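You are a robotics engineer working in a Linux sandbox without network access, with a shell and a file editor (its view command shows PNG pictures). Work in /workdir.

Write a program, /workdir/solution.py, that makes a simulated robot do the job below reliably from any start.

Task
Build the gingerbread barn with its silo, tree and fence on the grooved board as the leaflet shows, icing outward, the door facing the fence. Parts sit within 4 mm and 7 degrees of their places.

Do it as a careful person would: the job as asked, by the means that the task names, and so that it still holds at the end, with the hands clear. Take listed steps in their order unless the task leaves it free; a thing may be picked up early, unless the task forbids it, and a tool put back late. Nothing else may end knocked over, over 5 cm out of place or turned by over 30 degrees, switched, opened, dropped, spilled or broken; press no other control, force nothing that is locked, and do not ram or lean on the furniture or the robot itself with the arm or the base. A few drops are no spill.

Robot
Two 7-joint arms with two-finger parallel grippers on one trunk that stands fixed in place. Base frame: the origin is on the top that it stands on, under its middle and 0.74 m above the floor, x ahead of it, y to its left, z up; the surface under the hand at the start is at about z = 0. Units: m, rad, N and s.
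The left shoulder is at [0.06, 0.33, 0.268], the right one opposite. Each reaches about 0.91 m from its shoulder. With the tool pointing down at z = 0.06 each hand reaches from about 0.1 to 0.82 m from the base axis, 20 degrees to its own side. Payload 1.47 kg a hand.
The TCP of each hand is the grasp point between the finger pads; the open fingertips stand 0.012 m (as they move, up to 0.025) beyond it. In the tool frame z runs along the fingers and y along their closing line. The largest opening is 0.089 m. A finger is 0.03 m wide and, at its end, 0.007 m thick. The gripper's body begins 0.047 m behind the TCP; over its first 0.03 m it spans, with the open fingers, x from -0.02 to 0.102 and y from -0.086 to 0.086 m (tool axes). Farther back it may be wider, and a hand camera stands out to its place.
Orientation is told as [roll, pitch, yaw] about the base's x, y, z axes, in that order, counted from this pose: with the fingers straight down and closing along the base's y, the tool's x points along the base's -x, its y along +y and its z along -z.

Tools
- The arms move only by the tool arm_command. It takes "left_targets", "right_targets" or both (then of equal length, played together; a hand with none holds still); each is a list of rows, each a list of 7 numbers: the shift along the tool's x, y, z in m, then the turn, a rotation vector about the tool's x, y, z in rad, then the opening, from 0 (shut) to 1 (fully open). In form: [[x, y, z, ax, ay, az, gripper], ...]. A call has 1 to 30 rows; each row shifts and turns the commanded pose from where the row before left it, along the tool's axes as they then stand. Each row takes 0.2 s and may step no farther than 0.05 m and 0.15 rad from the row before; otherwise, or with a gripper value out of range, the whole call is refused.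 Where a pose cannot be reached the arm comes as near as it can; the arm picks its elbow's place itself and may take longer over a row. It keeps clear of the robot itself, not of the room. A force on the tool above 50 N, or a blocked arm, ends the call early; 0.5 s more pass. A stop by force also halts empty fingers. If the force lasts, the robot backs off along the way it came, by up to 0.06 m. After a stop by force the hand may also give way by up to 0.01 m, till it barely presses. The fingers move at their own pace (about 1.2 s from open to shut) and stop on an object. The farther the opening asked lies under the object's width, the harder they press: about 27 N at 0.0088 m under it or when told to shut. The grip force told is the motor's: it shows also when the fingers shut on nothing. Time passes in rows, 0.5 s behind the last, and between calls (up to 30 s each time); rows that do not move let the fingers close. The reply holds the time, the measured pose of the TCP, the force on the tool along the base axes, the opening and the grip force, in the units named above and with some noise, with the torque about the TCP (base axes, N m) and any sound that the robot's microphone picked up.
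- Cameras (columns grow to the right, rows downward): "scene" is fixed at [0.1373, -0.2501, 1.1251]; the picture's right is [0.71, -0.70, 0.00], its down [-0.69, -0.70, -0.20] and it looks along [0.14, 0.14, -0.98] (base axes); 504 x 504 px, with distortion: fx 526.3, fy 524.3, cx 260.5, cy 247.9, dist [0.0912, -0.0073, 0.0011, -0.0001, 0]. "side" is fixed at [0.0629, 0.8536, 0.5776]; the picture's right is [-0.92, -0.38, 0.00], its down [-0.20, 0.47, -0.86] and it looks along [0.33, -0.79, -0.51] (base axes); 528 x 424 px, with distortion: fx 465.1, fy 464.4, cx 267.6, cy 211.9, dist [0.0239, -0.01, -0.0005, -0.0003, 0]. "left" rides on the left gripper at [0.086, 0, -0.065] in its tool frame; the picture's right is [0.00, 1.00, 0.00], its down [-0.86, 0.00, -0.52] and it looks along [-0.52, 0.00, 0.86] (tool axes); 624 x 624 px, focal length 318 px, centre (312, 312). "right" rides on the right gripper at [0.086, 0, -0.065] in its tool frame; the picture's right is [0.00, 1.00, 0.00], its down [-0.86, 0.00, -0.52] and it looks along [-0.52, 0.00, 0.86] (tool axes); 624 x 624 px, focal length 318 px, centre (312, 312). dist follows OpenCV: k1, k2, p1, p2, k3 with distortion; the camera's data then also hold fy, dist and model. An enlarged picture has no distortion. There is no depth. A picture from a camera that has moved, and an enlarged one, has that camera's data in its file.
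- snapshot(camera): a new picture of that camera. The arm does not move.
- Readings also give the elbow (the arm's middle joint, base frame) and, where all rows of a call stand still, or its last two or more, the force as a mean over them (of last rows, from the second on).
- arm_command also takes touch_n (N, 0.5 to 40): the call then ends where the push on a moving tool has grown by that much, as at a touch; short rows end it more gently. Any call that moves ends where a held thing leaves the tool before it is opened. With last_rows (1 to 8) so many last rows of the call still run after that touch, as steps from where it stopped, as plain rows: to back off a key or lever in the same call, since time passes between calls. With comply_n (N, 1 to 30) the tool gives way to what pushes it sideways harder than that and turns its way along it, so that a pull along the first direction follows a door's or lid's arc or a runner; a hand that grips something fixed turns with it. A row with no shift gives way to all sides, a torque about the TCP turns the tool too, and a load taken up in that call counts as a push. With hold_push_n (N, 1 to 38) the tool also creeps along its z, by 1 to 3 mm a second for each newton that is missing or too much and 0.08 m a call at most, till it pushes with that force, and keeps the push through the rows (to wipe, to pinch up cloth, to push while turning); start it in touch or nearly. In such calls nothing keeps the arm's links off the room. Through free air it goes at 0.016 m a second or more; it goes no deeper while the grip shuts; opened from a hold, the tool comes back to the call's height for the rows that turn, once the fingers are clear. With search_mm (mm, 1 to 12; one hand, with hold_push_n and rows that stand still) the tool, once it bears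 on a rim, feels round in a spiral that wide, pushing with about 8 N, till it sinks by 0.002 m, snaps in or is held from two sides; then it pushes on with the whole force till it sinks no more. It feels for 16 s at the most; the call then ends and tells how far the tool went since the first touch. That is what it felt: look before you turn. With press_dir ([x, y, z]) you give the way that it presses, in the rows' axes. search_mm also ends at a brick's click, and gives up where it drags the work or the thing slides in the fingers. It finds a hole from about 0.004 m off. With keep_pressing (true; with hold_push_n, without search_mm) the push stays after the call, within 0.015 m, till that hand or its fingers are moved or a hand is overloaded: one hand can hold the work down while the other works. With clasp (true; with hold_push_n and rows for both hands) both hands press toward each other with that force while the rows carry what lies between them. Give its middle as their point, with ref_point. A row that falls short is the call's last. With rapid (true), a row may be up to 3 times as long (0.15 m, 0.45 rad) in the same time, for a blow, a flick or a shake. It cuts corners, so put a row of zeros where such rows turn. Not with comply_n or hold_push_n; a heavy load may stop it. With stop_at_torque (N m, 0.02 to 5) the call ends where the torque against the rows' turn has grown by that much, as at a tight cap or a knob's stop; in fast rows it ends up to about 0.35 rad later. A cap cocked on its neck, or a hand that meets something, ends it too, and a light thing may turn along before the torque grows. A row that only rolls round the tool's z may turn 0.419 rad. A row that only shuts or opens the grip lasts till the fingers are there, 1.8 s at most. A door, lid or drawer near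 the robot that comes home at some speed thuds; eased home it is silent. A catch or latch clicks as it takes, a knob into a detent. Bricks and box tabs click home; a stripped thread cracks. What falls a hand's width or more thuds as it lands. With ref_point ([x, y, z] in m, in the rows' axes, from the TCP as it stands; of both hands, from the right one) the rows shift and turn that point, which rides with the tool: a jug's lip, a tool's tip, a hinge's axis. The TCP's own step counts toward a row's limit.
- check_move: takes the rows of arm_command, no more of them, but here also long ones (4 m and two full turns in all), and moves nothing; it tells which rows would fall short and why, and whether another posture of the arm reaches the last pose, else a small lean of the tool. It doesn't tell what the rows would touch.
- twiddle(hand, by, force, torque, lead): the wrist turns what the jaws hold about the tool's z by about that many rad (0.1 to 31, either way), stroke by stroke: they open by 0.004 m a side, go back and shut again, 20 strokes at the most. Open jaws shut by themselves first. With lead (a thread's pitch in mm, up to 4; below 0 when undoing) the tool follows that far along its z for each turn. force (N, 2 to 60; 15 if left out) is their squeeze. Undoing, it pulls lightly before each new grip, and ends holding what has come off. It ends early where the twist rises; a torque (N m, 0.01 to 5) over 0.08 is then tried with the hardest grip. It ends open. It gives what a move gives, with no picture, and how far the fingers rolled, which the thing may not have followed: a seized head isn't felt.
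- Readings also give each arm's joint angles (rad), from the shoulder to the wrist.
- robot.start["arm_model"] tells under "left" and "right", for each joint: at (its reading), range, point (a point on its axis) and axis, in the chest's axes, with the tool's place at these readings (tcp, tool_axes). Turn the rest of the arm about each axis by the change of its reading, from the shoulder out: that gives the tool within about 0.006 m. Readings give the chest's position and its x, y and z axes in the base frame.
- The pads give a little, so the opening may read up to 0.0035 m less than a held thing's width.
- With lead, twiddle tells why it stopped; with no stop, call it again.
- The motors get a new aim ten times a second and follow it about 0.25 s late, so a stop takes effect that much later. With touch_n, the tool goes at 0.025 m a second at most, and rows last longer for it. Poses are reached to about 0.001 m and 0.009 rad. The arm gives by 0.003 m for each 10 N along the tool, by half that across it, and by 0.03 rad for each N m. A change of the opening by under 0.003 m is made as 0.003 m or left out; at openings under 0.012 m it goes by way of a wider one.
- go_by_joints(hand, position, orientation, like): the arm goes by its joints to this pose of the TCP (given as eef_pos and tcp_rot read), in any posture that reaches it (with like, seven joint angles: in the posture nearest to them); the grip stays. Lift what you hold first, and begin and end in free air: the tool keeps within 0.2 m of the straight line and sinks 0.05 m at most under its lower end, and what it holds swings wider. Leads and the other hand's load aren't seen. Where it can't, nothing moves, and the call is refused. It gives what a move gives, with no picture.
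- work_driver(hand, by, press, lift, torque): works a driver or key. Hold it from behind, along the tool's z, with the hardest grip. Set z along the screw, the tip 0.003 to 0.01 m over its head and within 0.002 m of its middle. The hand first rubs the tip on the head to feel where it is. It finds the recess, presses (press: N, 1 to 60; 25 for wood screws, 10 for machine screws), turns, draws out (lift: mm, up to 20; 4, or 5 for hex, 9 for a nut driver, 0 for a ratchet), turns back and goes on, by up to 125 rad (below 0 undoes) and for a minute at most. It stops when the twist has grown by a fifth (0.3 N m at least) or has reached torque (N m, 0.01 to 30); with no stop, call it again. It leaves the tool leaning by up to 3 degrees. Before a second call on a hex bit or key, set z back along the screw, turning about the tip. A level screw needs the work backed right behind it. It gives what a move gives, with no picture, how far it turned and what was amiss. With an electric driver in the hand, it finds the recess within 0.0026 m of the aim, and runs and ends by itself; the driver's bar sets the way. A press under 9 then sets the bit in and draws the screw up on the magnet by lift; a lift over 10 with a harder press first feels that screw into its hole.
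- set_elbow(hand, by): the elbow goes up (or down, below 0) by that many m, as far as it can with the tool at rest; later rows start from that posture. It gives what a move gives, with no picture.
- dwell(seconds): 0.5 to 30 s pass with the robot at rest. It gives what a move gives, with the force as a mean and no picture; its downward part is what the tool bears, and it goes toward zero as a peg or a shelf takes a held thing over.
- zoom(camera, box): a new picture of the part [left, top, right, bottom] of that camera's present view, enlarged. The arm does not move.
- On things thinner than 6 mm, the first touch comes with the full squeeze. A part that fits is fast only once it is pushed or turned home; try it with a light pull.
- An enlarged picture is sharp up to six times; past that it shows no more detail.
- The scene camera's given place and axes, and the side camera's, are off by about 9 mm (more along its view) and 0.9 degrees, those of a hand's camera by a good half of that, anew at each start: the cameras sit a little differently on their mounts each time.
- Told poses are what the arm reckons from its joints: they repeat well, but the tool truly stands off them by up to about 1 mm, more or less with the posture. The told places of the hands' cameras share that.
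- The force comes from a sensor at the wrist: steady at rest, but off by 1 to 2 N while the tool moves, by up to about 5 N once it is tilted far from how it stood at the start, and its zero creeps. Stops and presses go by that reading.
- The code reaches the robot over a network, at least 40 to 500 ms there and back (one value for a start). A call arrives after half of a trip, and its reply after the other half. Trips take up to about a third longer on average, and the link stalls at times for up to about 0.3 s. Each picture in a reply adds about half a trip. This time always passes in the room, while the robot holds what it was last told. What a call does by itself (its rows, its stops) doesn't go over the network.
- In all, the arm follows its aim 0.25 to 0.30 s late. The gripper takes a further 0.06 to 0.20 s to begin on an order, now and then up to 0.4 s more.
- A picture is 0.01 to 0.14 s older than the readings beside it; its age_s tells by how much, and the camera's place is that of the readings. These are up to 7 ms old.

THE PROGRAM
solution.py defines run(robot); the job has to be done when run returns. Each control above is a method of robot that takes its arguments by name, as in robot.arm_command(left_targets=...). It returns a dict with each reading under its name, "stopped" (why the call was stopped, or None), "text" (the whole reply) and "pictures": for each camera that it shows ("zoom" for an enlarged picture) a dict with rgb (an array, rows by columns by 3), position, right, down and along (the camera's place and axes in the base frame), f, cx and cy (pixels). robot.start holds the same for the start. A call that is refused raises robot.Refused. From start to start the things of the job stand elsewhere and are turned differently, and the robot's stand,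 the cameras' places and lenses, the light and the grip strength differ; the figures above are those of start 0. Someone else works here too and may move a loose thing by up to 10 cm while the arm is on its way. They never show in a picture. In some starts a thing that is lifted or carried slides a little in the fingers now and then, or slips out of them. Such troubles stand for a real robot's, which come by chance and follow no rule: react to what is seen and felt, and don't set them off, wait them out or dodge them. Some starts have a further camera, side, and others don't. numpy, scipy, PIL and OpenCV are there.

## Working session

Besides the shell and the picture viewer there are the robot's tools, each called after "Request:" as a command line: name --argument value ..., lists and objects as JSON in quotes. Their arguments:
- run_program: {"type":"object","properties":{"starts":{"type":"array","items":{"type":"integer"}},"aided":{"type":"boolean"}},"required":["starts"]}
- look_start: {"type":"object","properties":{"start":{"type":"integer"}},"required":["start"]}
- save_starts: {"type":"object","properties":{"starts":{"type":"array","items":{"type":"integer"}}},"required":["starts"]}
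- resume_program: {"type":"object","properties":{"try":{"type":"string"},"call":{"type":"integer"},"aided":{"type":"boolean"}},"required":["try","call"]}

Start 0 reads:
t: 0.0
left_eef_pos: [0.452, 0.0994, 0.2411]
left_tcp_rot: [0.0, 0.0, 0.0]
left_contact_force: [0.0, 0.0, 0.0]
left_moment: [0.0, 0.0, 0.0]
left_opening: 0.0889
left_grasp_force: 0.0
left_joint angles: [0.471, -0.058, 0.059, 2.066, 0.003, 1.131, -2.613]
left_elbow: [0.09, 0.311, 0.5642]
right_eef_pos: [0.3839, -0.2587, 0.2934]
right_tcp_rot: [0.0, 0.0, 0.0]
right_contact_force: [0.0, 0.0, 0.0]
right_moment: [0.0, 0.0, 0.0]
right_opening: 0.0889
right_grasp_force: 0.0
right_joint angles: [1.269, -0.777, -0.759, 2.293, -0.506, 1.478, -2.417]
right_elbow: [0.0421, -0.511, 0.5039]
chest position: [-0.0, -0.0001, 0.2681]
chest axes: [[1.0, -0.0002, 0.0], [0.0002, 1.0, 0.0], [0.0, 0.0, 1.0]]
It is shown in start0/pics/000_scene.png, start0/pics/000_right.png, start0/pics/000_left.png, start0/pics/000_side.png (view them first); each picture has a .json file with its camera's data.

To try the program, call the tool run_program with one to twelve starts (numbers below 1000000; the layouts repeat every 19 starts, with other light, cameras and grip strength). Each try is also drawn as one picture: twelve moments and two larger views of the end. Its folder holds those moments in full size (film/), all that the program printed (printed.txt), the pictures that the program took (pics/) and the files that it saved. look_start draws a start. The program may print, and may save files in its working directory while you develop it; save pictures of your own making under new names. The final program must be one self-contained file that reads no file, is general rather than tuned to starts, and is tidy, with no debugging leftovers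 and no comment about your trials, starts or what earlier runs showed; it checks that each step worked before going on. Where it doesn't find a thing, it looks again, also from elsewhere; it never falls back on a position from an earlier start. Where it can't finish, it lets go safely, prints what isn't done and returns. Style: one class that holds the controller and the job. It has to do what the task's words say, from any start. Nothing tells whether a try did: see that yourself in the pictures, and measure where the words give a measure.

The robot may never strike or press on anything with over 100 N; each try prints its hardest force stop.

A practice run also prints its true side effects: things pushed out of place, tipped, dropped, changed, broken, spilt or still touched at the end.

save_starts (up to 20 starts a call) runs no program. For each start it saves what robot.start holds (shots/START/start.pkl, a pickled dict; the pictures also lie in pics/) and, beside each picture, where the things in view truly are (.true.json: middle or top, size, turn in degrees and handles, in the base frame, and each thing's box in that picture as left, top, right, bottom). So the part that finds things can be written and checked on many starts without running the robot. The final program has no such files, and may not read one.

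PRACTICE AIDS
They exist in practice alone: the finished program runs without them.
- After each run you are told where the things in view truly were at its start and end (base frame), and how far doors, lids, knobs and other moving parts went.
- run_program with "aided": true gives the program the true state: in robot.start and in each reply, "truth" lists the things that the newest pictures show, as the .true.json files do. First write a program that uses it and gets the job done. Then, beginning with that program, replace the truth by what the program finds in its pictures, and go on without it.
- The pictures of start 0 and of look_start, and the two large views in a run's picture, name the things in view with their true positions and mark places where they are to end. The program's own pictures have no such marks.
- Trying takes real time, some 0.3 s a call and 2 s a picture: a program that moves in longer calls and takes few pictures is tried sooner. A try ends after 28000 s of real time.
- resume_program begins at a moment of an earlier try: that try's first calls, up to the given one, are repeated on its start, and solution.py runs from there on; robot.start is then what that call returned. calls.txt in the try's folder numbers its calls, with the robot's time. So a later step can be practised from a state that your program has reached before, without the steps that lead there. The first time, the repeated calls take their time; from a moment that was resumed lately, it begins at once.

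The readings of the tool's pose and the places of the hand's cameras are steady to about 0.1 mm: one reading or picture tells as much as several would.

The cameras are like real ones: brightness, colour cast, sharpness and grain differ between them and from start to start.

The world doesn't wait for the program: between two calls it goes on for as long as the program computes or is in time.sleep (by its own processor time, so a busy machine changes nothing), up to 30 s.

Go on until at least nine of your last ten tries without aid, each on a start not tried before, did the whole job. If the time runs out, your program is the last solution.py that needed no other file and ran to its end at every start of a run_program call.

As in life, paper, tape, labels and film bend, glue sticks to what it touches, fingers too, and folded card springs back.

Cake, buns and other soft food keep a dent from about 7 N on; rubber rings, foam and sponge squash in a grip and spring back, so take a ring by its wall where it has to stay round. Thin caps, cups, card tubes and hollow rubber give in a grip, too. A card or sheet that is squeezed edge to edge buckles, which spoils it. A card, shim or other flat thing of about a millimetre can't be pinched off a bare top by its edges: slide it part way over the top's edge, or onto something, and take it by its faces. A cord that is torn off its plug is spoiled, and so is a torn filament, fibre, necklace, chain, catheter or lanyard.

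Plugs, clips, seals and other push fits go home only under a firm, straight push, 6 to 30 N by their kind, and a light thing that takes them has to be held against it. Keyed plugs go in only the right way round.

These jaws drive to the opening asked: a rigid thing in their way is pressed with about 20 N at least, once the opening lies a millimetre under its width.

```bash
cd /workdir; ls -laR . | head -50; cat start0/pics/*.json | head -150; nproc; python3 -c "import cv2, scipy, numpy; print(cv2.__version__, scipy.__version__, numpy.__version__)"; python3 --version; pip list 2>/dev/null
```

```text
.:
total 16
drwxr-xr-x  4 agent agent 4096 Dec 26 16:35 .
drwxr-xr-x 22 root  root  4096 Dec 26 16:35 ..
drwxr-xr-x  2 agent agent 4096 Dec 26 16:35 pics
drwxr-xr-x  3 agent agent 4096 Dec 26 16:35 start0

./pics:
total 8
drwxr-xr-x 2 agent agent 4096 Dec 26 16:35 .
drwxr-xr-x 4 agent agent 4096 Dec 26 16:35 ..

./start0:
total 12
drwxr-xr-x 3 agent agent 4096 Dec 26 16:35 .
drwxr-xr-x 4 agent agent 4096 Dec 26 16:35 ..
drwxr-xr-x 2 agent agent 4096 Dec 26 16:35 pics

./start0/pics:
total 1852
drwxr-xr-x 2 agent agent   4096 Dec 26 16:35 .
drwxr-xr-x 3 agent agent   4096 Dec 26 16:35 ..
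-rw-r--r-- 1 agent agent    194 Jan  1  1970 000_left.json
-rw-r--r-- 1 agent agent 641815 Jan  1  1970 000_left.png
-rw-r--r-- 1 agent agent    197 Jan  1  1970 000_right.json
-rw-r--r-- 1 agent agent 493664 Jan  1  1970 000_right.png
-rw-r--r-- 1 agent agent    277 Jan  1  1970 000_scene.json
-rw-r--r-- 1 agent agent 380782 Jan  1  1970 000_scene.png
-rw-r--r-- 1 agent agent    277 Jan  1  1970 000_side.json
-rw-r--r-- 1 agent agent 349321 Jan  1  1970 000_side.png
{"position": [0.3657, 0.1004, 0.306], "right": [0.0004, 1.0, 0.0004], "down": [0.8557, -0.0005, 0.5176], "along": [0.5176, 0.0001, -0.8557], "f": 317.8, "cx": 312.0, "cy": 312.0, "age_s": 0.039}{"position": [0.2983, -0.2586, 0.3578], "right": [0.0014, 1.0, 0.0004], "down": [0.8552, -0.0014, 0.5184], "along": [0.5184, -0.0004, -0.8552], "f": 317.8, "cx": 312.0, "cy": 312.0, "age_s": 0.026}{"position": [0.1373, -0.2501, 1.1251], "right": [0.715, -0.6991, 0.0], "down": [-0.6851, -0.7006, -0.1997], "along": [0.1396, 0.1428, -0.9799], "f": 526.3, "cx": 260.5, "cy": 247.9, "fy": 524.3, "dist": [0.0912, -0.0073, 0.0011, -0.0001, 0], "model": "radial", "age_s": 0.075}{"position": [0.0629, 0.8536, 0.5776], "right": [-0.9232, -0.3842, 0.0], "down": [-0.1958, 0.4704, -0.8605], "along": [0.3306, -0.7944, -0.5095], "f": 465.1, "cx": 267.6, "cy": 211.9, "fy": 464.4, "dist": [0.0239, -0.01, -0.0005, -0.0003, 0], "model": "radial", "age_s": 0.066}2
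4.12.0 1.16.1 2.3.5
Python 3.13.15
```

View /workdir/start0/pics/000_scene.png

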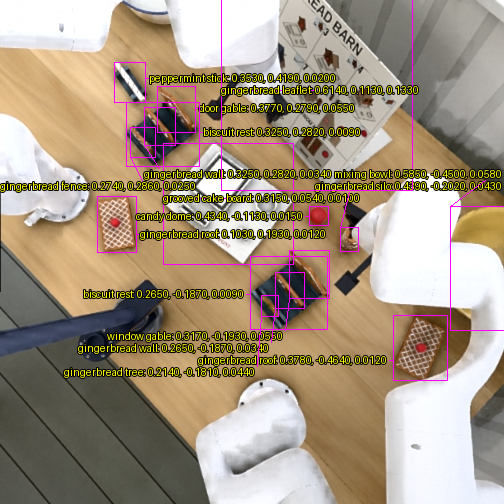

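View /workdir/start0/pics/000_right.png

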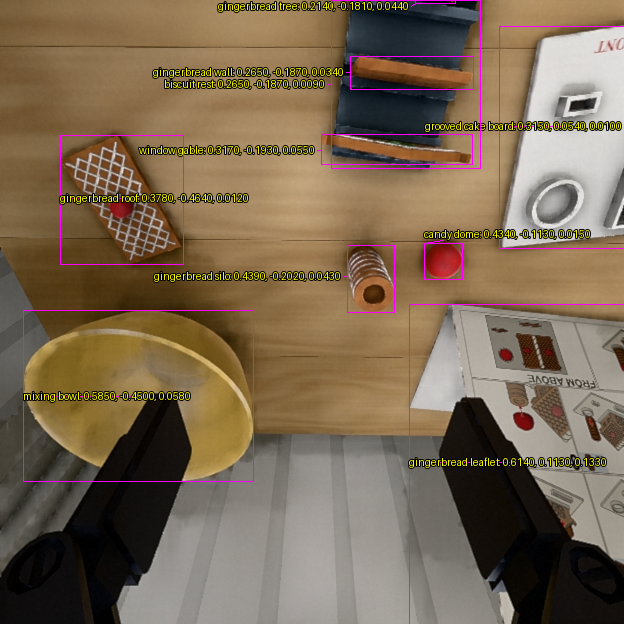

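View /workdir/start0/pics/000_left.png

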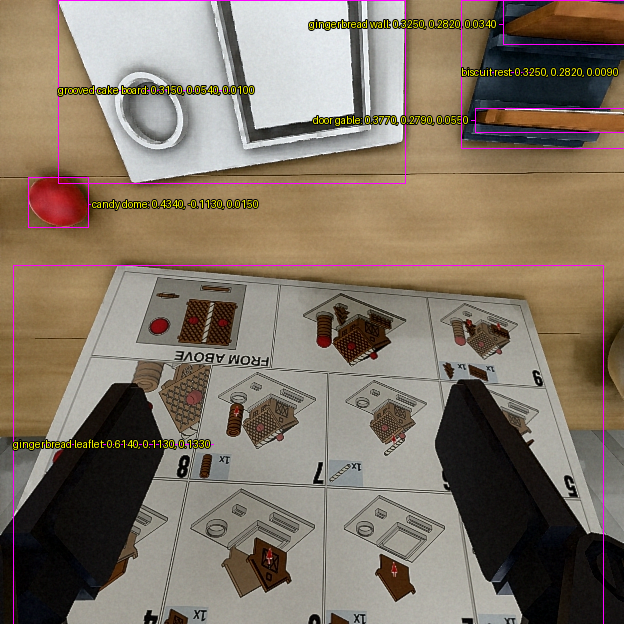

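View /workdir/start0/pics/000_side.png

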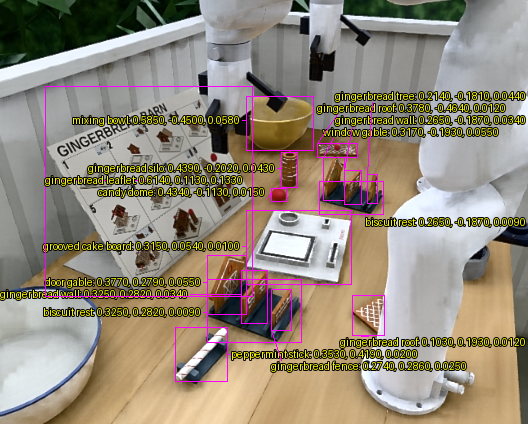

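Request:
save_starts --starts '[0,1,2,3,4,5,6,7,8,9,10,11,12,13,14,15,16,17,18]'

```text
shots/0: start.pkl, pics/000_scene.true.json, pics/000_right.true.json, pics/000_left.true.json, pics/000_side.true.json
shots/1: start.pkl, pics/000_scene.true.json, pics/000_right.true.json, pics/000_left.true.json, pics/000_side.true.json
shots/2: start.pkl, pics/000_scene.true.json, pics/000_right.true.json, pics/000_left.true.json, pics/000_side.true.json
shots/3: start.pkl, pics/000_scene.true.json, pics/000_right.true.json, pics/000_left.true.json, pics/000_side.true.json
shots/4: start.pkl, pics/000_scene.true.json, pics/000_right.true.json, pics/000_left.true.json, pics/000_side.true.json
shots/5: start.pkl, pics/000_scene.true.json, pics/000_right.true.json, pics/000_left.true.json, pics/000_side.true.json
shots/6: start.pkl, pics/000_scene.true.json, pics/000_right.true.json, pics/000_left.true.json, pics/000_side.true.json
shots/7: start.pkl, pics/000_scene.true.json, pics/000_right.true.json, pics/000_left.true.json, pics/000_side.true.json
shots/8: start.pkl, pics/000_scene.true.json, pics/000_right.true.json, pics/000_left.true.json, pics/000_side.true.json
shots/9: start.pkl, pics/000_scene.true.json, pics/000_right.true.json, pics/000_left.true.json, pics/000_side.true.json
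shots/10: start.pkl, pics/000_scene.true.json, pics/000_right.true.json, pics/000_left.true.json, pics/000_side.true.json
shots/11: start.pkl, pics/000_scene.true.json, pics/000_right.true.json, pics/000_left.true.json, pics/000_side.true.json
shots/12: start.pkl, pics/000_scene.true.json, pics/000_right.true.json, pics/000_left.true.json, pics/000_side.true.json
shots/13: start.pkl, pics/000_scene.true.json, pics/000_right.true.json, pics/000_left.true.json, pics/000_side.true.json
shots/14: start.pkl, pics/000_scene.true.json, pics/000_right.true.json, pics/000_left.true.json, pics/000_side.true.json
shots/15: start.pkl, pics/000_scene.true.json, pics/000_right.true.json, pics/000_left.true.json, pics/000_side.true.json
shots/16: start.pkl, pics/000_scene.true.json, pics/000_right.true.json, pics/000_left.true.json, pics/000_side.true.json
shots/17: start.pkl, pics/000_scene.true.json, pics/000_right.true.json, pics/000_left.true.json, pics/000_side.true.json
shots/18: start.pkl, pics/000_scene.true.json, pics/000_right.true.json, pics/000_left.true.json, pics/000_side.true.json
```

Request:
look_start --start 1

```text
t: 0.0
left_eef_pos: [0.3652, 0.2841, 0.3101]
left_tcp_rot: [0.0, 0.0, -0.002]
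left_contact_force: [0.0, 0.0, 0.0]
left_moment: [0.0, 0.0, 0.0]
left_opening: 0.0888
left_grasp_force: 0.1
left_joint angles: [0.653, -0.639, -0.37, 2.328, -0.22, 1.424, -2.759]
left_elbow: [-0.0358, 0.427, 0.5319]
right_eef_pos: [0.3902, -0.0338, 0.3231]
right_tcp_rot: [0.0, 0.0, -0.002]
right_contact_force: [0.0, 0.0, 0.0]
right_moment: [0.0, 0.0, 0.0]
right_opening: 0.0888
right_grasp_force: 0.1
right_joint angles: [0.651, -0.122, 0.075, 1.902, 0.009, 1.361, -2.417]
right_elbow: [0.0699, -0.317, 0.5649]
chest position: [-0.0001, 0.0, 0.2681]
chest axes: [[1.0, -0.0002, 0.0], [0.0002, 1.0, 0.0], [0.0, 0.0, 1.0]]
pictures: runs/002_start1/pics/000_scene.png, runs/002_start1/pics/000_right.png, runs/002_start1/pics/000_left.png, runs/002_start1/pics/000_side.png
```

```bash
cd /workdir; ls -R shots/0; for f in shots/0/pics/*scene.true.json; do python3 -c "
import json,sys
d=json.load(open('$f'))
for t in (d if isinstance(d,list) else d.items()): print(t)
"; done; python3 -c "
import pickle
d=pickle.load(open('shots/0/start.pkl','rb'))
for k,v in d.items():
    if k!='pictures': print(k,':',v)
for k,v in d['pictures'].items(): print(k,{a:(b if a!='rgb' else b.shape) for a,b in v.items()})
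"
```

```text
shots/0:
pics
start.pkl

shots/0/pics:
000_left.json
000_left.png
000_left.true.json
000_right.json
000_right.png
000_right.true.json
000_scene.json
000_scene.png
000_scene.true.json
000_side.json
000_side.png
000_side.true.json
('time_s', 0.0)
('things', [{'name': 'grooved cake board', 'centre': [0.315, 0.054, 0.01], 'size': [0.23, 0.184, 0.02], 'yaw': -83.0, 'tilt': 0, 'foot_top_z': [0.0, 0.02], 'box': [163, 143, 293, 264]}, {'name': 'door gable', 'centre': [0.377, 0.279, 0.055], 'size': [0.126, 0.007, 0.098], 'yaw': -94.0, 'tilt': 0, 'foot_top_z': [0.006, 0.104], 'box': [157, 86, 195, 132]}, {'name': 'window gable', 'centre': [0.317, -0.193, 0.055], 'size': [0.126, 0.007, 0.098], 'yaw': -96.0, 'tilt': 0, 'foot_top_z': [0.006, 0.104], 'box': [289, 250, 329, 298]}, {'name': 'gingerbread wall', 'centre': [0.325, 0.282, 0.034], 'size': [0.086, 0.007, 0.056], 'yaw': -94.0, 'tilt': 0, 'foot_top_z': [0.006, 0.062], 'box': [144, 107, 175, 145]}, {'name': 'gingerbread roof', 'centre': [0.103, 0.193, 0.012], 'size': [0.069, 0.118, 0.024], 'yaw': -34.0, 'tilt': 0, 'foot_top_z': [0.0, 0.025], 'box': [97, 196, 136, 252]}, {'name': 'gingerbread wall', 'centre': [0.265, -0.187, 0.034], 'size': [0.086, 0.007, 0.056], 'yaw': -96.0, 'tilt': 0, 'foot_top_z': [0.006, 0.062], 'box': [275, 272, 304, 308]}, {'name': 'gingerbread roof', 'centre': [0.378, -0.464, 0.012], 'size': [0.069, 0.118, 0.024], 'yaw': -71.0, 'tilt': 0, 'foot_top_z': [0.0, 0.025], 'box': [393, 315, 447, 380]}, {'name': 'peppermint stick', 'centre': [0.353, 0.419, 0.02], 'size': [0.012, 0.012, 0.112], 'yaw': 170.0, 'tilt': 90, 'foot_top_z': [0.014, 0.026], 'box': [114, 62, 145, 102]}, {'name': 'gingerbread silo', 'centre': [0.439, -0.202, 0.043], 'size': [0.038, 0.038, 0.086], 'yaw': -44.0, 'tilt': 0, 'foot_top_z':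 [0.0, 0.086], 'box': [340, 227, 358, 251]}, {'name': 'candy dome', 'centre': [0.434, -0.113, 0.015], 'size': [0.04, 0.04, 0.03], 'yaw': -171.0, 'tilt': 0, 'foot_top_z': [0.0, 0.031], 'box': [309, 206, 328, 225]}, {'name': 'gingerbread tree', 'centre': [0.214, -0.181, 0.044], 'size': [0.054, 0.007, 0.076], 'yaw': -96.0, 'tilt': 0, 'foot_top_z': [0.006, 0.082], 'box': [261, 295, 278, 316]}, {'name': 'gingerbread fence', 'centre': [0.274, 0.286, 0.025], 'size': [0.068, 0.007, 0.038], 'yaw': -94.0, 'tilt': 0, 'foot_top_z': [0.006, 0.044], 'box': [130, 127, 155, 157]}, {'name': 'gingerbread leaflet', 'centre': [0.614, 0.113, 0.133], 'size': [0.42, 0.193, 0.265], 'yaw': -96.0, 'tilt': 0, 'foot_top_z': [0.0, 0.265], 'box': [221, -13, 412, 190]}, {'name': 'biscuit rest', 'centre': [0.265, -0.187, 0.009], 'size': [0.1, 0.136, 0.018], 'yaw': -96.0, 'tilt': 0, 'foot_top_z': [0.0, 0.018], 'box': [250, 256, 327, 329]}, {'name': 'biscuit rest', 'centre': [0.325, 0.282, 0.009], 'size': [0.1, 0.136, 0.018], 'yaw': -94.0, 'tilt': 0, 'foot_top_z': [0.0, 0.018], 'box': [126, 102, 199, 166]}, {'name': 'mixing bowl', 'centre': [0.585, -0.45, 0.058], 'size': [0.246, 0.24, 0.116], 'yaw': -90.0, 'tilt': 0, 'foot_top_z': [0.0, 0.116], 'box': [450, 206, 521, 330]}])
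stopped : None
text : t: 0.0
left_eef_pos: [0.452, 0.0994, 0.2411]
left_tcp_rot: [0.0, 0.0, 0.0]
left_contact_force: [0.0, 0.0, 0.0]
left_moment: [0.0, 0.0, 0.0]
left_opening: 0.0889
left_grasp_force: 0.0
left_joint angles: [0.471, -0.058, 0.059, 2.066, 0.003, 1.131, -2.613]
left_elbow: [0.09, 0.311, 0.5642]
right_eef_pos: [0.3839, -0.2587, 0.2934]
right_tcp_rot: [0.0, 0.0, 0.0]
right_contact_force: [0.0, 0.0, 0.0]
right_moment: [0.0, 0.0, 0.0]
right_opening: 0.0889
right_grasp_force: 0.0
right_joint angles: [1.269, -0.777, -0.759, 2.293, -0.506, 1.478, -2.417]
right_elbow: [0.0421, -0.511, 0.5039]
chest position: [-0.0, -0.0001, 0.2681]
chest axes: [[1.0, -0.0002, 0.0], [0.0002, 1.0, 0.0], [0.0, 0.0, 1.0]]
t : 0.0
left_eef_pos : [0.452, 0.0994, 0.2411]
left_tcp_rot : [0.0, 0.0, 0.0]
left_contact_force : [0.0, 0.0, 0.0]
left_moment : [0.0, 0.0, 0.0]
left_opening : 0.0889
left_grasp_force : 0.0
left_joint angles : [0.471, -0.058, 0.059, 2.066, 0.003, 1.131, -2.613]
left_elbow : [0.09, 0.311, 0.5642]
right_eef_pos : [0.3839, -0.2587, 0.2934]
right_tcp_rot : [0.0, 0.0, 0.0]
right_contact_force : [0.0, 0.0, 0.0]
right_moment : [0.0, 0.0, 0.0]
right_opening : 0.0889
right_grasp_force : 0.0
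right_joint angles : [1.269, -0.777, -0.759, 2.293, -0.506, 1.478, -2.417]
right_elbow : [0.0421, -0.511, 0.5039]
chest position : [-0.0, -0.0001, 0.2681]
chest axes : [[1.0, -0.0002, 0.0], [0.0002, 1.0, 0.0], [0.0, 0.0, 1.0]]
arm_model : {'left': {'at': [0.47124, -0.0569, 0.05899, 2.06699, 0.00367, 1.13132, -2.61293], 'range': [[-3.05433, 3.05433], [-2.02458, 2.05949], [-3.05433, 3.05433], [-0.05236, 3.15905], [-3.05433, 3.05433], [-1.65806, 3.10669], [-3.05433, 3.05433]], 'point': [[0.06, 0.33, 0.0], [0.06, 0.33, 0.0], [0.0452, 0.3376, 0.2926], [0.0904, 0.311, 0.2955], [0.3864, 0.1378, 0.2199], [0.3864, 0.1378, 0.2199], [0.452, 0.0995, 0.1229]], 'axis': [[0.0, 0.0, -1.0], [0.454, 0.891, 0.0], [0.0506, -0.0258, -0.9984], [0.5057, 0.8627, 0.0033], [-0.7814, 0.4564, 0.4255], [0.5043, 0.8635, 0.0], [0.0001, -0.0001, 1.0]], 'slides': [False, False, False, False, False, False, False], 'tcp': [0.452, 0.0995, -0.0269], 'tool_axes': [[-1.0, -0.0001, 0.0001], [-0.0001, 1.0, 0.0001], [-0.0001, 0.0001, -1.0]]}, 'right': {'at': [1.26938, -0.7758, -0.75992, 2.29319, -0.50597, 1.47882, -2.41728], 'range': [[-3.05433, 3.05433], [-2.02458, 2.05949], [-3.05433, 3.05433], [-0.05236, 3.15905], [-3.05433, 3.05433], [-1.65806, 3.10669], [-3.05433, 3.05433]], 'point': [[0.06, -0.33, 0.0], [0.06, -0.33, 0.0], [-0.0009, -0.526, 0.2092], [0.0417, -0.5107, 0.2358], [0.3267, -0.3089, 0.2721], [0.3267, -0.3089, 0.2721], [0.3837, -0.2585, 0.1752]], 'axis': [[0.0, 0.0, 1.0], [-0.9549, 0.2968, 0.0], [-0.2079, -0.6688, 0.7138], [-0.5463, 0.6847, 0.4824], [0.7461, 0.6596, -0.0911], [-0.6623, 0.7492, -0.0003], [0.0008, 0.0002, -1.0]], 'slides': [False, False, False, False, False, False, False], 'tcp': [0.3839, -0.2585, 0.0254], 'tool_axes': [[-1.0, 0.0004, -0.0008], [0.0004, 1.0, 0.0002], [0.0008, 0.0002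, -1.0]]}}
scene {'position': array([ 0.1373, -0.2501,  1.1251]), 'right': array([ 0.715 , -0.6991,  0.    ]), 'down': array([-0.6851, -0.7006, -0.1997]), 'along': array([ 0.1396,  0.1428, -0.9799]), 'f': 526.3, 'cx': 260.5, 'cy': 247.9, 'fy': 524.3, 'dist': array([ 0.0912, -0.0073,  0.0011, -0.0001,  0.    ]), 'model': 'radial', 'age_s': 0.075, 'rgb': (504, 504, 3)}
right {'position': array([ 0.2983, -0.2586,  0.3578]), 'right': array([1.4e-03, 1.0e+00, 4.0e-04]), 'down': array([ 0.8552, -0.0014,  0.5184]), 'along': array([ 5.184e-01, -4.000e-04, -8.552e-01]), 'f': 317.8, 'cx': 312.0, 'cy': 312.0, 'age_s': 0.026, 'rgb': (624, 624, 3)}
left {'position': array([0.3657, 0.1004, 0.306 ]), 'right': array([4.e-04, 1.e+00, 4.e-04]), 'down': array([ 8.557e-01, -5.000e-04,  5.176e-01]), 'along': array([ 5.176e-01,  1.000e-04, -8.557e-01]), 'f': 317.8, 'cx': 312.0, 'cy': 312.0, 'age_s': 0.039, 'rgb': (624, 624, 3)}
side {'position': array([0.0629, 0.8536, 0.5776]), 'right': array([-0.9232, -0.3842,  0.    ]), 'down': array([-0.1958,  0.4704, -0.8605]), 'along': array([ 0.3306, -0.7944, -0.5095]), 'f': 465.1, 'cx': 267.6, 'cy': 211.9, 'fy': 464.4, 'dist': array([ 0.0239, -0.01  , -0.0005, -0.0003,  0.    ]), 'model': 'radial', 'age_s': 0.066, 'rgb': (424, 528, 3)}
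```

View /workdir/runs/002_start1/pics/000_side.png

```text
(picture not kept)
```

```bash
cd /workdir; mkdir -p dev; cat > dev/layouts.py <<'E'
import json,glob,pickle,sys
def things(s):
    out={}
    for cam in ['scene','right','left','side']:
        try: d=json.load(open(f'/workdir/shots/{s}/pics/000_{cam}.true.json'))
        except: continue
        for t in d['things']:
            out[(t['name'],tuple(t['centre']))]=t
    return list(out.values())
if __name__=='__main__':
  for s in range(19):
    d=pickle.load(open(f'/workdir/shots/{s}/start.pkl','rb'))
    print('==',s,list(d['pictures']),d['left_eef_pos'],d['right_eef_pos'],d['chest position'], d['pictures']['scene']['position'], d['pictures']['left']['f'],d['pictures']['right']['f'])
    for t in sorted(things(s),key=lambda t:t['name']):
        print('   ',t['name'].replace('gingerbread ','g'),t['centre'],t['size'],t['yaw'],t['tilt'] or '', {k:v for k,v in t.items() if k not in('name','centre','size','yaw','tilt','box','foot_top_z')} or '')
E
python3 dev/layouts.py | head -190
```

```text
== 0 ['scene', 'right', 'left', 'side'] [0.452, 0.0994, 0.2411] [0.3839, -0.2587, 0.2934] [-0.0, -0.0001, 0.2681] [ 0.1373 -0.2501  1.1251] 317.8 317.8
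    biscuit rest [0.265, -0.187, 0.009] [0.1, 0.136, 0.018] -96.0  
    biscuit rest [0.325, 0.282, 0.009] [0.1, 0.136, 0.018] -94.0  
    candy dome [0.434, -0.113, 0.015] [0.04, 0.04, 0.03] -171.0  
    door gable [0.377, 0.279, 0.055] [0.126, 0.007, 0.098] -94.0  
    gfence [0.274, 0.286, 0.025] [0.068, 0.007, 0.038] -94.0  
    gleaflet [0.614, 0.113, 0.133] [0.42, 0.193, 0.265] -96.0  
    groof [0.103, 0.193, 0.012] [0.069, 0.118, 0.024] -34.0  
    groof [0.378, -0.464, 0.012] [0.069, 0.118, 0.024] -71.0  
    gsilo [0.439, -0.202, 0.043] [0.038, 0.038, 0.086] -44.0  
    gtree [0.214, -0.181, 0.044] [0.054, 0.007, 0.076] -96.0  
    gwall [0.325, 0.282, 0.034] [0.086, 0.007, 0.056] -94.0  
    gwall [0.265, -0.187, 0.034] [0.086, 0.007, 0.056] -96.0  
    grooved cake board [0.315, 0.054, 0.01] [0.23, 0.184, 0.02] -83.0  
    mixing bowl [0.585, -0.45, 0.058] [0.246, 0.24, 0.116] -90.0  
    peppermint stick [0.353, 0.419, 0.02] [0.012, 0.012, 0.112] 170.0 90 
    window gable [0.317, -0.193, 0.055] [0.126, 0.007, 0.098] -96.0  
== 1 ['scene', 'right', 'left', 'side'] [0.3652, 0.2841, 0.3101] [0.3902, -0.0338, 0.3231] [-0.0001, 0.0, 0.2681] [0.17   0.0525 1.102 ] 317.8 317.8
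    biscuit rest [0.344, 0.355, 0.009] [0.1, 0.136, 0.018] -100.0  
    biscuit rest [0.371, -0.059, 0.009] [0.1, 0.136, 0.018] -114.0  
    candy dome [0.21, -0.274, 0.015] [0.04, 0.04, 0.03] 164.0  
    candy rest [0.485, 0.44, 0.01] [0.08, 0.036, 0.019] -84.0  
    door gable [0.395, 0.346, 0.055] [0.126, 0.007, 0.098] -100.0  
    gfence [0.293, 0.365, 0.025] [0.068, 0.007, 0.038] -100.0  
    gleaflet [0.585, 0.146, 0.133] [0.42, 0.193, 0.265] -92.0  
    groof [0.198, 0.504, 0.012] [0.069, 0.118, 0.024] -140.0  
    groof [0.133, -0.126, 0.012] [0.069, 0.118, 0.024] -164.0  
    gsilo [0.392, -0.193, 0.043] [0.038, 0.038, 0.086] 122.0  
    gtree [0.323, -0.038, 0.044] [0.054, 0.007, 0.076] -114.0  
    gwall [0.344, 0.355, 0.034] [0.086, 0.007, 0.056] -100.0  
    gwall [0.371, -0.059, 0.034] [0.086, 0.007, 0.056] -114.0  
    grooved cake board [0.203, 0.157, 0.01] [0.23, 0.184, 0.02] 86.0  
    peppermint stick [0.485, 0.44, 0.02] [0.012, 0.012, 0.112] -174.0 90 
    window gable [0.418, -0.079, 0.055] [0.126, 0.007, 0.098] -114.0  
== 2 ['scene', 'right', 'left', 'side'] [0.3859, -0.0634, 0.289] [0.0691, -0.7303, 0.2891] [-0.0001, 0.0001, 0.268] [ 0.4148 -0.2229  1.101 ] 317.8 317.8
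    biscuit rest [0.298, -0.075, 0.009] [0.1, 0.136, 0.018] -87.0  
    biscuit rest [0.224, -0.506, 0.009] [0.1, 0.136, 0.018] -79.0  
    candy dome [0.231, -0.684, 0.015] [0.04, 0.04, 0.03] 15.0  
    candy rest [0.241, 0.062, 0.01] [0.08, 0.036, 0.019] -87.0  
    door gable [0.35, -0.072, 0.055] [0.126, 0.007, 0.098] -87.0  
    gfence [0.246, -0.077, 0.025] [0.068, 0.007, 0.038] -87.0  
    gleaflet [0.508, -0.23, 0.133] [0.42, 0.193, 0.265] -91.0  
    groof [0.428, 0.073, 0.012] [0.069, 0.118, 0.024] -89.0  
    groof [-0.007, -0.501, 0.012] [0.069, 0.118, 0.024] -162.0  
    gsilo [-0.036, -0.274, 0.043] [0.038, 0.038, 0.086] -50.0  
    gtree [0.172, -0.516, 0.044] [0.054, 0.007, 0.076] -79.0  
    gwall [0.298, -0.075, 0.034] [0.086, 0.007, 0.056] -87.0  
    gwall [0.224, -0.506, 0.034] [0.086, 0.007, 0.056] -79.0  
    grooved cake board [0.228, -0.262, 0.01] [0.23, 0.184, 0.02] 92.0  
    peppermint stick [0.241, 0.062, 0.02] [0.012, 0.012, 0.112] -177.0 90 
    window gable [0.275, -0.496, 0.055] [0.126, 0.007, 0.098] -79.0  
== 3 ['scene', 'right', 'left', 'side'] [0.3799, 0.2633, 0.3475] [0.3881, -0.0534, 0.338] [-0.0002, 0.0002, 0.2681] [-0.1185  0.0046  1.0292] 317.8 317.8
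    biscuit rest [0.302, -0.08, 0.009] [0.1, 0.136, 0.018] -89.0  
    biscuit rest [0.245, 0.345, 0.009] [0.1, 0.136, 0.018] -106.0  
    candy dome [0.439, -0.029, 0.015] [0.04, 0.04, 0.03] 162.0  
    candy rest [0.475, 0.401, 0.01] [0.08, 0.036, 0.019] -100.0  
    door gable [0.295, 0.33, 0.055] [0.126, 0.007, 0.098] -106.0  
    gfence [0.195, 0.359, 0.025] [0.068, 0.007, 0.038] -106.0  
    gleaflet [0.589, 0.08, 0.133] [0.42, 0.193, 0.265] -92.0  
    groof [0.18, 0.495, 0.012] [0.069, 0.118, 0.024] -68.0  
    groof [0.097, -0.185, 0.012] [0.069, 0.118, 0.024] -128.0  
    gsilo [0.103, 0.028, 0.043] [0.038, 0.038, 0.086] -136.0  
    gtree [0.25, -0.081, 0.044] [0.054, 0.007, 0.076] -89.0  
    gwall [0.245, 0.345, 0.034] [0.086, 0.007, 0.056] -106.0  
    gwall [0.302, -0.08, 0.034] [0.086, 0.007, 0.056] -89.0  
    grooved cake board [0.303, 0.131, 0.01] [0.23, 0.184, 0.02] 171.0  
    peppermint stick [0.475, 0.401, 0.02] [0.012, 0.012, 0.112] 170.0 90 
    window gable [0.354, -0.079, 0.055] [0.126, 0.007, 0.098] -89.0  
== 4 ['scene', 'right', 'left', 'side'] [0.4011, 0.2306, 0.3058] [0.4496, -0.1089, 0.2601] [-0.0001, 0.0, 0.2682] [-0.0771  0.412   1.454 ] 317.8 317.8
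    biscuit rest [0.243, -0.023, 0.009] [0.1, 0.136, 0.018] -124.0  
    biscuit rest [0.354, 0.437, 0.009] [0.1, 0.136, 0.018] -96.0  
    candy dome [0.227, -0.263, 0.015] [0.04, 0.04, 0.03] 147.0  
    door gable [0.405, 0.432, 0.055] [0.126, 0.007, 0.098] -96.0  
    gfence [0.302, 0.442, 0.025] [0.068, 0.007, 0.038] -96.0  
    gleaflet [0.609, 0.198, 0.133] [0.42, 0.193, 0.265] -97.0  
    groof [0.276, 0.613, 0.012] [0.069, 0.118, 0.024] -6.0  
    groof [0.366, -0.241, 0.012] [0.069, 0.118, 0.024] 25.0  
    gsilo [0.471, -0.077, 0.043] [0.038, 0.038, 0.086] 55.0  
    gtree [0.199, 0.006, 0.044] [0.054, 0.007, 0.076] -124.0  
    gwall [0.354, 0.437, 0.034] [0.086, 0.007, 0.056] -96.0  
    gwall [0.243, -0.023, 0.034] [0.086, 0.007, 0.056] -124.0  
    grooved cake board [0.291, 0.204, 0.01] [0.23, 0.184, 0.02] 87.0  
    mixing bowl [0.585, -0.3, 0.058] [0.246, 0.24, 0.116] -90.0  
    peppermint stick [0.393, 0.617, 0.02] [0.012, 0.012, 0.112] -154.0 90 
    window gable [0.286, -0.052, 0.055] [0.126, 0.007, 0.098] -124.0  
== 5 ['scene', 'right', 'left', 'side'] [0.3774, 0.2678, 0.298] [0.3872, -0.0592, 0.3388] [-0.0002, -0.0, 0.268] [-0.0502  0.1707  1.0663] 317.8 317.8
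    biscuit rest [0.425, 0.329, 0.009] [0.1, 0.136, 0.018] -88.0  
    biscuit rest [0.3, -0.115, 0.009] [0.1, 0.136, 0.018] -90.0  
    candy dome [0.179, -0.029, 0.015] [0.04, 0.04, 0.03] 73.0  
    candy rest [0.376, 0.483, 0.01] [0.08, 0.036, 0.019] -91.0  
    door gable [0.477, 0.331, 0.055] [0.126, 0.007, 0.098] -88.0  
    gfence [0.373, 0.328, 0.025] [0.068, 0.007, 0.038] -88.0  
    gleaflet [0.639, 0.054, 0.133] [0.42, 0.193, 0.265] -89.0  
    groof [0.257, 0.437, 0.012] [0.069, 0.118, 0.024] 54.0  
    groof [0.45, -0.157, 0.012] [0.069, 0.118, 0.024] -151.0  
    gsilo [0.286, -0.335, 0.043] [0.038, 0.038, 0.086] 111.0  
    gtree [0.248, -0.115, 0.044] [0.054, 0.007, 0.076] -90.0  
    gwall [0.425, 0.329, 0.034] [0.086, 0.007, 0.056] -88.0  
    gwall [0.3, -0.115, 0.034] [0.086, 0.007, 0.056] -90.0  
    grooved cake board [0.338, 0.101, 0.01] [0.23, 0.184, 0.02] -97.0  
    peppermint stick [0.376, 0.483, 0.02] [0.012, 0.012, 0.112] 179.0 90 
    window gable [0.352, -0.115, 0.055] [0.126, 0.007, 0.098] -90.0  
== 6 ['scene', 'right', 'left', 'side'] [0.4245, 0.1846, 0.2981] [0.3766, -0.1071, 0.3445] [-0.0002, 0.0001, 0.2679] [-0.1438 -0.0307  1.4583] 317.8 317.8
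    biscuit rest [0.353, -0.072, 0.009] [0.1, 0.136, 0.018] -87.0  
    biscuit rest [0.278, 0.362, 0.009] [0.1, 0.136, 0.018] -74.0  
    candy dome [0.41, -0.313, 0.015] [0.04, 0.04, 0.03] -119.0  
    door gable [0.328, 0.377, 0.055] [0.126, 0.007, 0.098] -74.0  
    gfence [0.228, 0.348, 0.025] [0.068, 0.007, 0.038] -74.0  
    gleaflet [0.626, 0.125, 0.133] [0.42, 0.193, 0.265] -88.0  
    groof [0.441, 0.318, 0.012] [0.069, 0.118, 0.024] -14.0  
    groof [0.177, -0.239, 0.012] [0.069, 0.118, 0.024] 75.0  
    gsilo [0.122, -0.126, 0.043] [0.038, 0.038, 0.086] -9.0  
    gtree [0.301, -0.075, 0.044] [0.054, 0.007, 0.076] -87.0  
    gwall [0.278, 0.362, 0.034] [0.086, 0.007, 0.056] -74.0  
    gwall [0.353, -0.072, 0.034] [0.086, 0.007, 0.056] -87.0  
    grooved cake board [0.231, 0.137, 0.01] [0.23, 0.184, 0.02] 84.0  
    mixing bowl [0.585, -0.35, 0.058] [0.246, 0.24, 0.116] -90.0  
    peppermint stick [0.325, 0.58, 0.02] [0.012, 0.012, 0.112] 177.0 90 
    window gable [0.405, -0.07, 0.055] [0.126, 0.007, 0.098] -87.0  
== 7 ['scene', 'right', 'left', 'side'] [0.3824, 0.0847, 0.308] [0.4267, -0.2667, 0.3077] [0.0001, 0.0001, 0.2679] [0.3789 0.0786 1.1134] 317.8 317.8
    biscuit rest [0.323, -0.171, 0.009] [0.1, 0.136, 0.018] -64.0  
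    biscuit rest [0.218, 0.271, 0.009] [0.1, 0.136, 0.018] -69.0  
    candy dome [0.374, -0.299, 0.015] [0.04, 0.04, 0.03] 4.0  
    door gable [0.266, 0.289, 0.055] [0.126, 0.007, 0.098] -69.0  
    gfence [0.169, 0.253, 0.025] [0.068, 0.007, 0.038] -69.0  
    gleaflet [0.628, 0.024, 0.133] [0.42, 0.193, 0.265] -92.0  
    groof [0.278, 0.481, 0.012] [0.069, 0.118, 0.024] -49.0  
    groof [0.214, -0.335, 0.012] [0.069, 0.118, 0.024] -43.0  
    gsilo [0.061, -0.171, 0.043] [0.038, 0.038, 0.086] 149.0  
    gtree [0.276, -0.194, 0.044] [0.054, 0.007, 0.076] -64.0  
    gwall [0.218, 0.271, 0.034] [0.086, 0.007, 0.056] -69.0  
    gwall [0.323, -0.171, 0.034] [0.086, 0.007, 0.056] -64.0  
    grooved cake board [0.249, 0.055, 0.01] [0.23, 0.184, 0.02] 168.0  
    mixing bowl [0.585, -0.45, 0.058] [0.246, 0.24, 0.116] -90.0  
    peppermint stick [0.403, 0.4, 0.02] [0.012, 0.012, 0.112] 171.0 90 
    window gable [0.37, -0.149, 0.055] [0.126, 0.007, 0.098] -64.0  
== 8 ['scene', 'right', 'left', 'side'] [0.506, 0.4187, 0.3085] [0.4982, -0.0846, 0.3318] [-0.0, -0.0001, 0.2681] [0.0286 0.2844 1.1133] 317.8 317.8
    biscuit rest [0.313, -0.074, 0.009] [0.1, 0.136, 0.018] -98.0  
    candy dome [0.432, -0.05, 0.015] [0.04, 0.04, 0.03] -125.0  
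    candy rest [0.406, 0.564, 0.01] [0.08, 0.036, 0.019] -73.0  
    door gable [0.326, 0.388, 0.055] [0.126, 0.007, 0.098] -115.0  
    enamel dough pan [0.585, 0.65, 0.038] [0.244, 0.238, 0.076] -90.0  
    gfence [0.232, 0.432, 0.025] [0.068, 0.007, 0.038] -115.0  
    gleaflet [0.63, 0.153, 0.133] [0.42, 0.193, 0.265] -92.0  
    groof [0.263, 0.583, 0.012] [0.069, 0.118, 0.024] 148.0  
    groof [0.162, -0.237, 0.012] [0.069, 0.118, 0.024] -10.0  
    gsilo [0.515, -0.119, 0.043] [0.038, 0.038, 0.086] 21.0  
    gtree [0.261, -0.066, 0.044] [0.054, 0.007, 0.076] -98.0  
    gwall [0.279, 0.41, 0.034] [0.086, 0.007, 0.056] -115.0  
    gwall [0.313, -0.074, 0.034] [0.086, 0.007, 0.056] -98.0  
    grooved cake board [0.349, 0.171, 0.01] [0.23, 0.184, 0.02] -7.0  
    peppermint stick [0.406, 0.564, 0.02] [0.012, 0.012, 0.112] -163.0 90 
    window gable [0.364, -0.081, 0.055] [0.126, 0.007, 0.098] -98.0  
== 9 ['scene', 'right', 'left', 'side'] [0.3576, 0.1592, 0.3284] [0.3663, -0.1393, 0.3166] [-0.0001, -0.0001, 0.2679] [-0.1179  0.0869  1.077 ] 317.8 317.8
    biscuit rest [0.223, -0.07, 0.009] [0.1, 0.136, 0.018] -86.0  
    biscuit rest [0.223, 0.349, 0.009] [0.1, 0.136, 0.018] -66.0  
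    candy dome [0.506, -0.182, 0.015] [0.04, 0.04, 0.03] 79.0  
    door gable [0.271, 0.371, 0.055] [0.126, 0.007, 0.098] -66.0  
    gfence [0.176, 0.328, 0.025] [0.068, 0.007, 0.038] -66.0  
    gleaflet [0.567, 0.247, 0.133] [0.42, 0.193, 0.265] -94.0  
    groof [0.276, 0.597, 0.012] [0.069, 0.118, 0.024] -73.0  
    groof [0.271, -0.294, 0.012] [0.069, 0.118, 0.024] 117.0  
    gsilo [0.5, -0.088, 0.043] [0.038, 0.038, 0.086] 123.0  
    gtree [0.171, -0.074, 0.044] [0.054, 0.007, 0.076] -86.0  
    gwall [0.223, 0.349, 0.034] [0.086, 0.007, 0.056] -66.0  
    gwall [0.223, -0.07, 0.034] [0.086, 0.007, 0.056] -86.0  
    grooved cake board [0.283, 0.128, 0.01] [0.23, 0.184, 0.02] 10.0  
    mixing bowl [0.585, -0.35, 0.058] [0.246, 0.24, 0.116] -90.0  
    peppermint stick [0.381, 0.439, 0.02] [0.012, 0.012, 0.112] 157.0 90 
    window gable [0.275, -0.067, 0.055] [0.126, 0.007, 0.098] -86.0  
== 10 ['scene', 'right', 'left', 'side'] [0.3902, 0.0373, 0.3096] [0.3856, -0.2565, 0.2961] [-0.0001, -0.0001, 0.268] [-0.0909  0.0023  0.7769] 317.8 317.8
    biscuit rest [0.186, -0.094, 0.009] [0.1, 0.136, 0.018] -114.0  
    biscuit rest [0.179, 0.161, 0.009] [0.1, 0.136, 0.018] -68.0  
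    candy dome [0.396, -0.173, 0.015] [0.04, 0.04, 0.03] 44.0  
    door gable [0.227, 0.181, 0.055] [0.126, 0.007, 0.098] -68.0  
    gfence [0.131, 0.142, 0.025] [0.068, 0.007, 0.038] -68.0  
    gleaflet [0.629, 0.049, 0.133] [0.42, 0.193, 0.265] -90.0  
    groof [0.273, 0.495, 0.012] [0.069, 0.118, 0.024] -132.0  
    groof [0.326, -0.481, 0.012] [0.069, 0.118, 0.024] 2.0  
    gsilo [0.387, -0.253, 0.043] [0.038, 0.038, 0.086] 123.0  
    gtree [0.138, -0.073, 0.044] [0.054, 0.007, 0.076] -114.0  
    gwall [0.179, 0.161, 0.034] [0.086, 0.007, 0.056] -68.0  
    gwall [0.186, -0.094, 0.034] [0.086, 0.007, 0.056] -114.0  
    grooved cake board [0.405, 0.042, 0.01] [0.23, 0.184, 0.02] -87.0  
    mixing bowl [0.585, -0.45, 0.058] [0.246, 0.24, 0.116] -90.0  
    peppermint stick [0.394, 0.413, 0.02] [0.012, 0.012, 0.112] -161.0 90 
    window gable [0.233, -0.115, 0.055] [0.126, 0.007, 0.098] -114.0  
== 11 ['scene', 'right', 'left', 'side'] [0.14, 0.7225, 0.324] [0.3886, -0.0476, 0.2891] [0.0, -0.0, 0.268] [0.2032 0.4227 1.1441] 317.8 317.8
    biscuit rest [0.199, -0.096, 0.009] [0.1, 0.136, 0.018] -112.0  
    candy dome [0.36, -0.026, 0.015] [0.04, 0.04, 0.03] 126.0  
```

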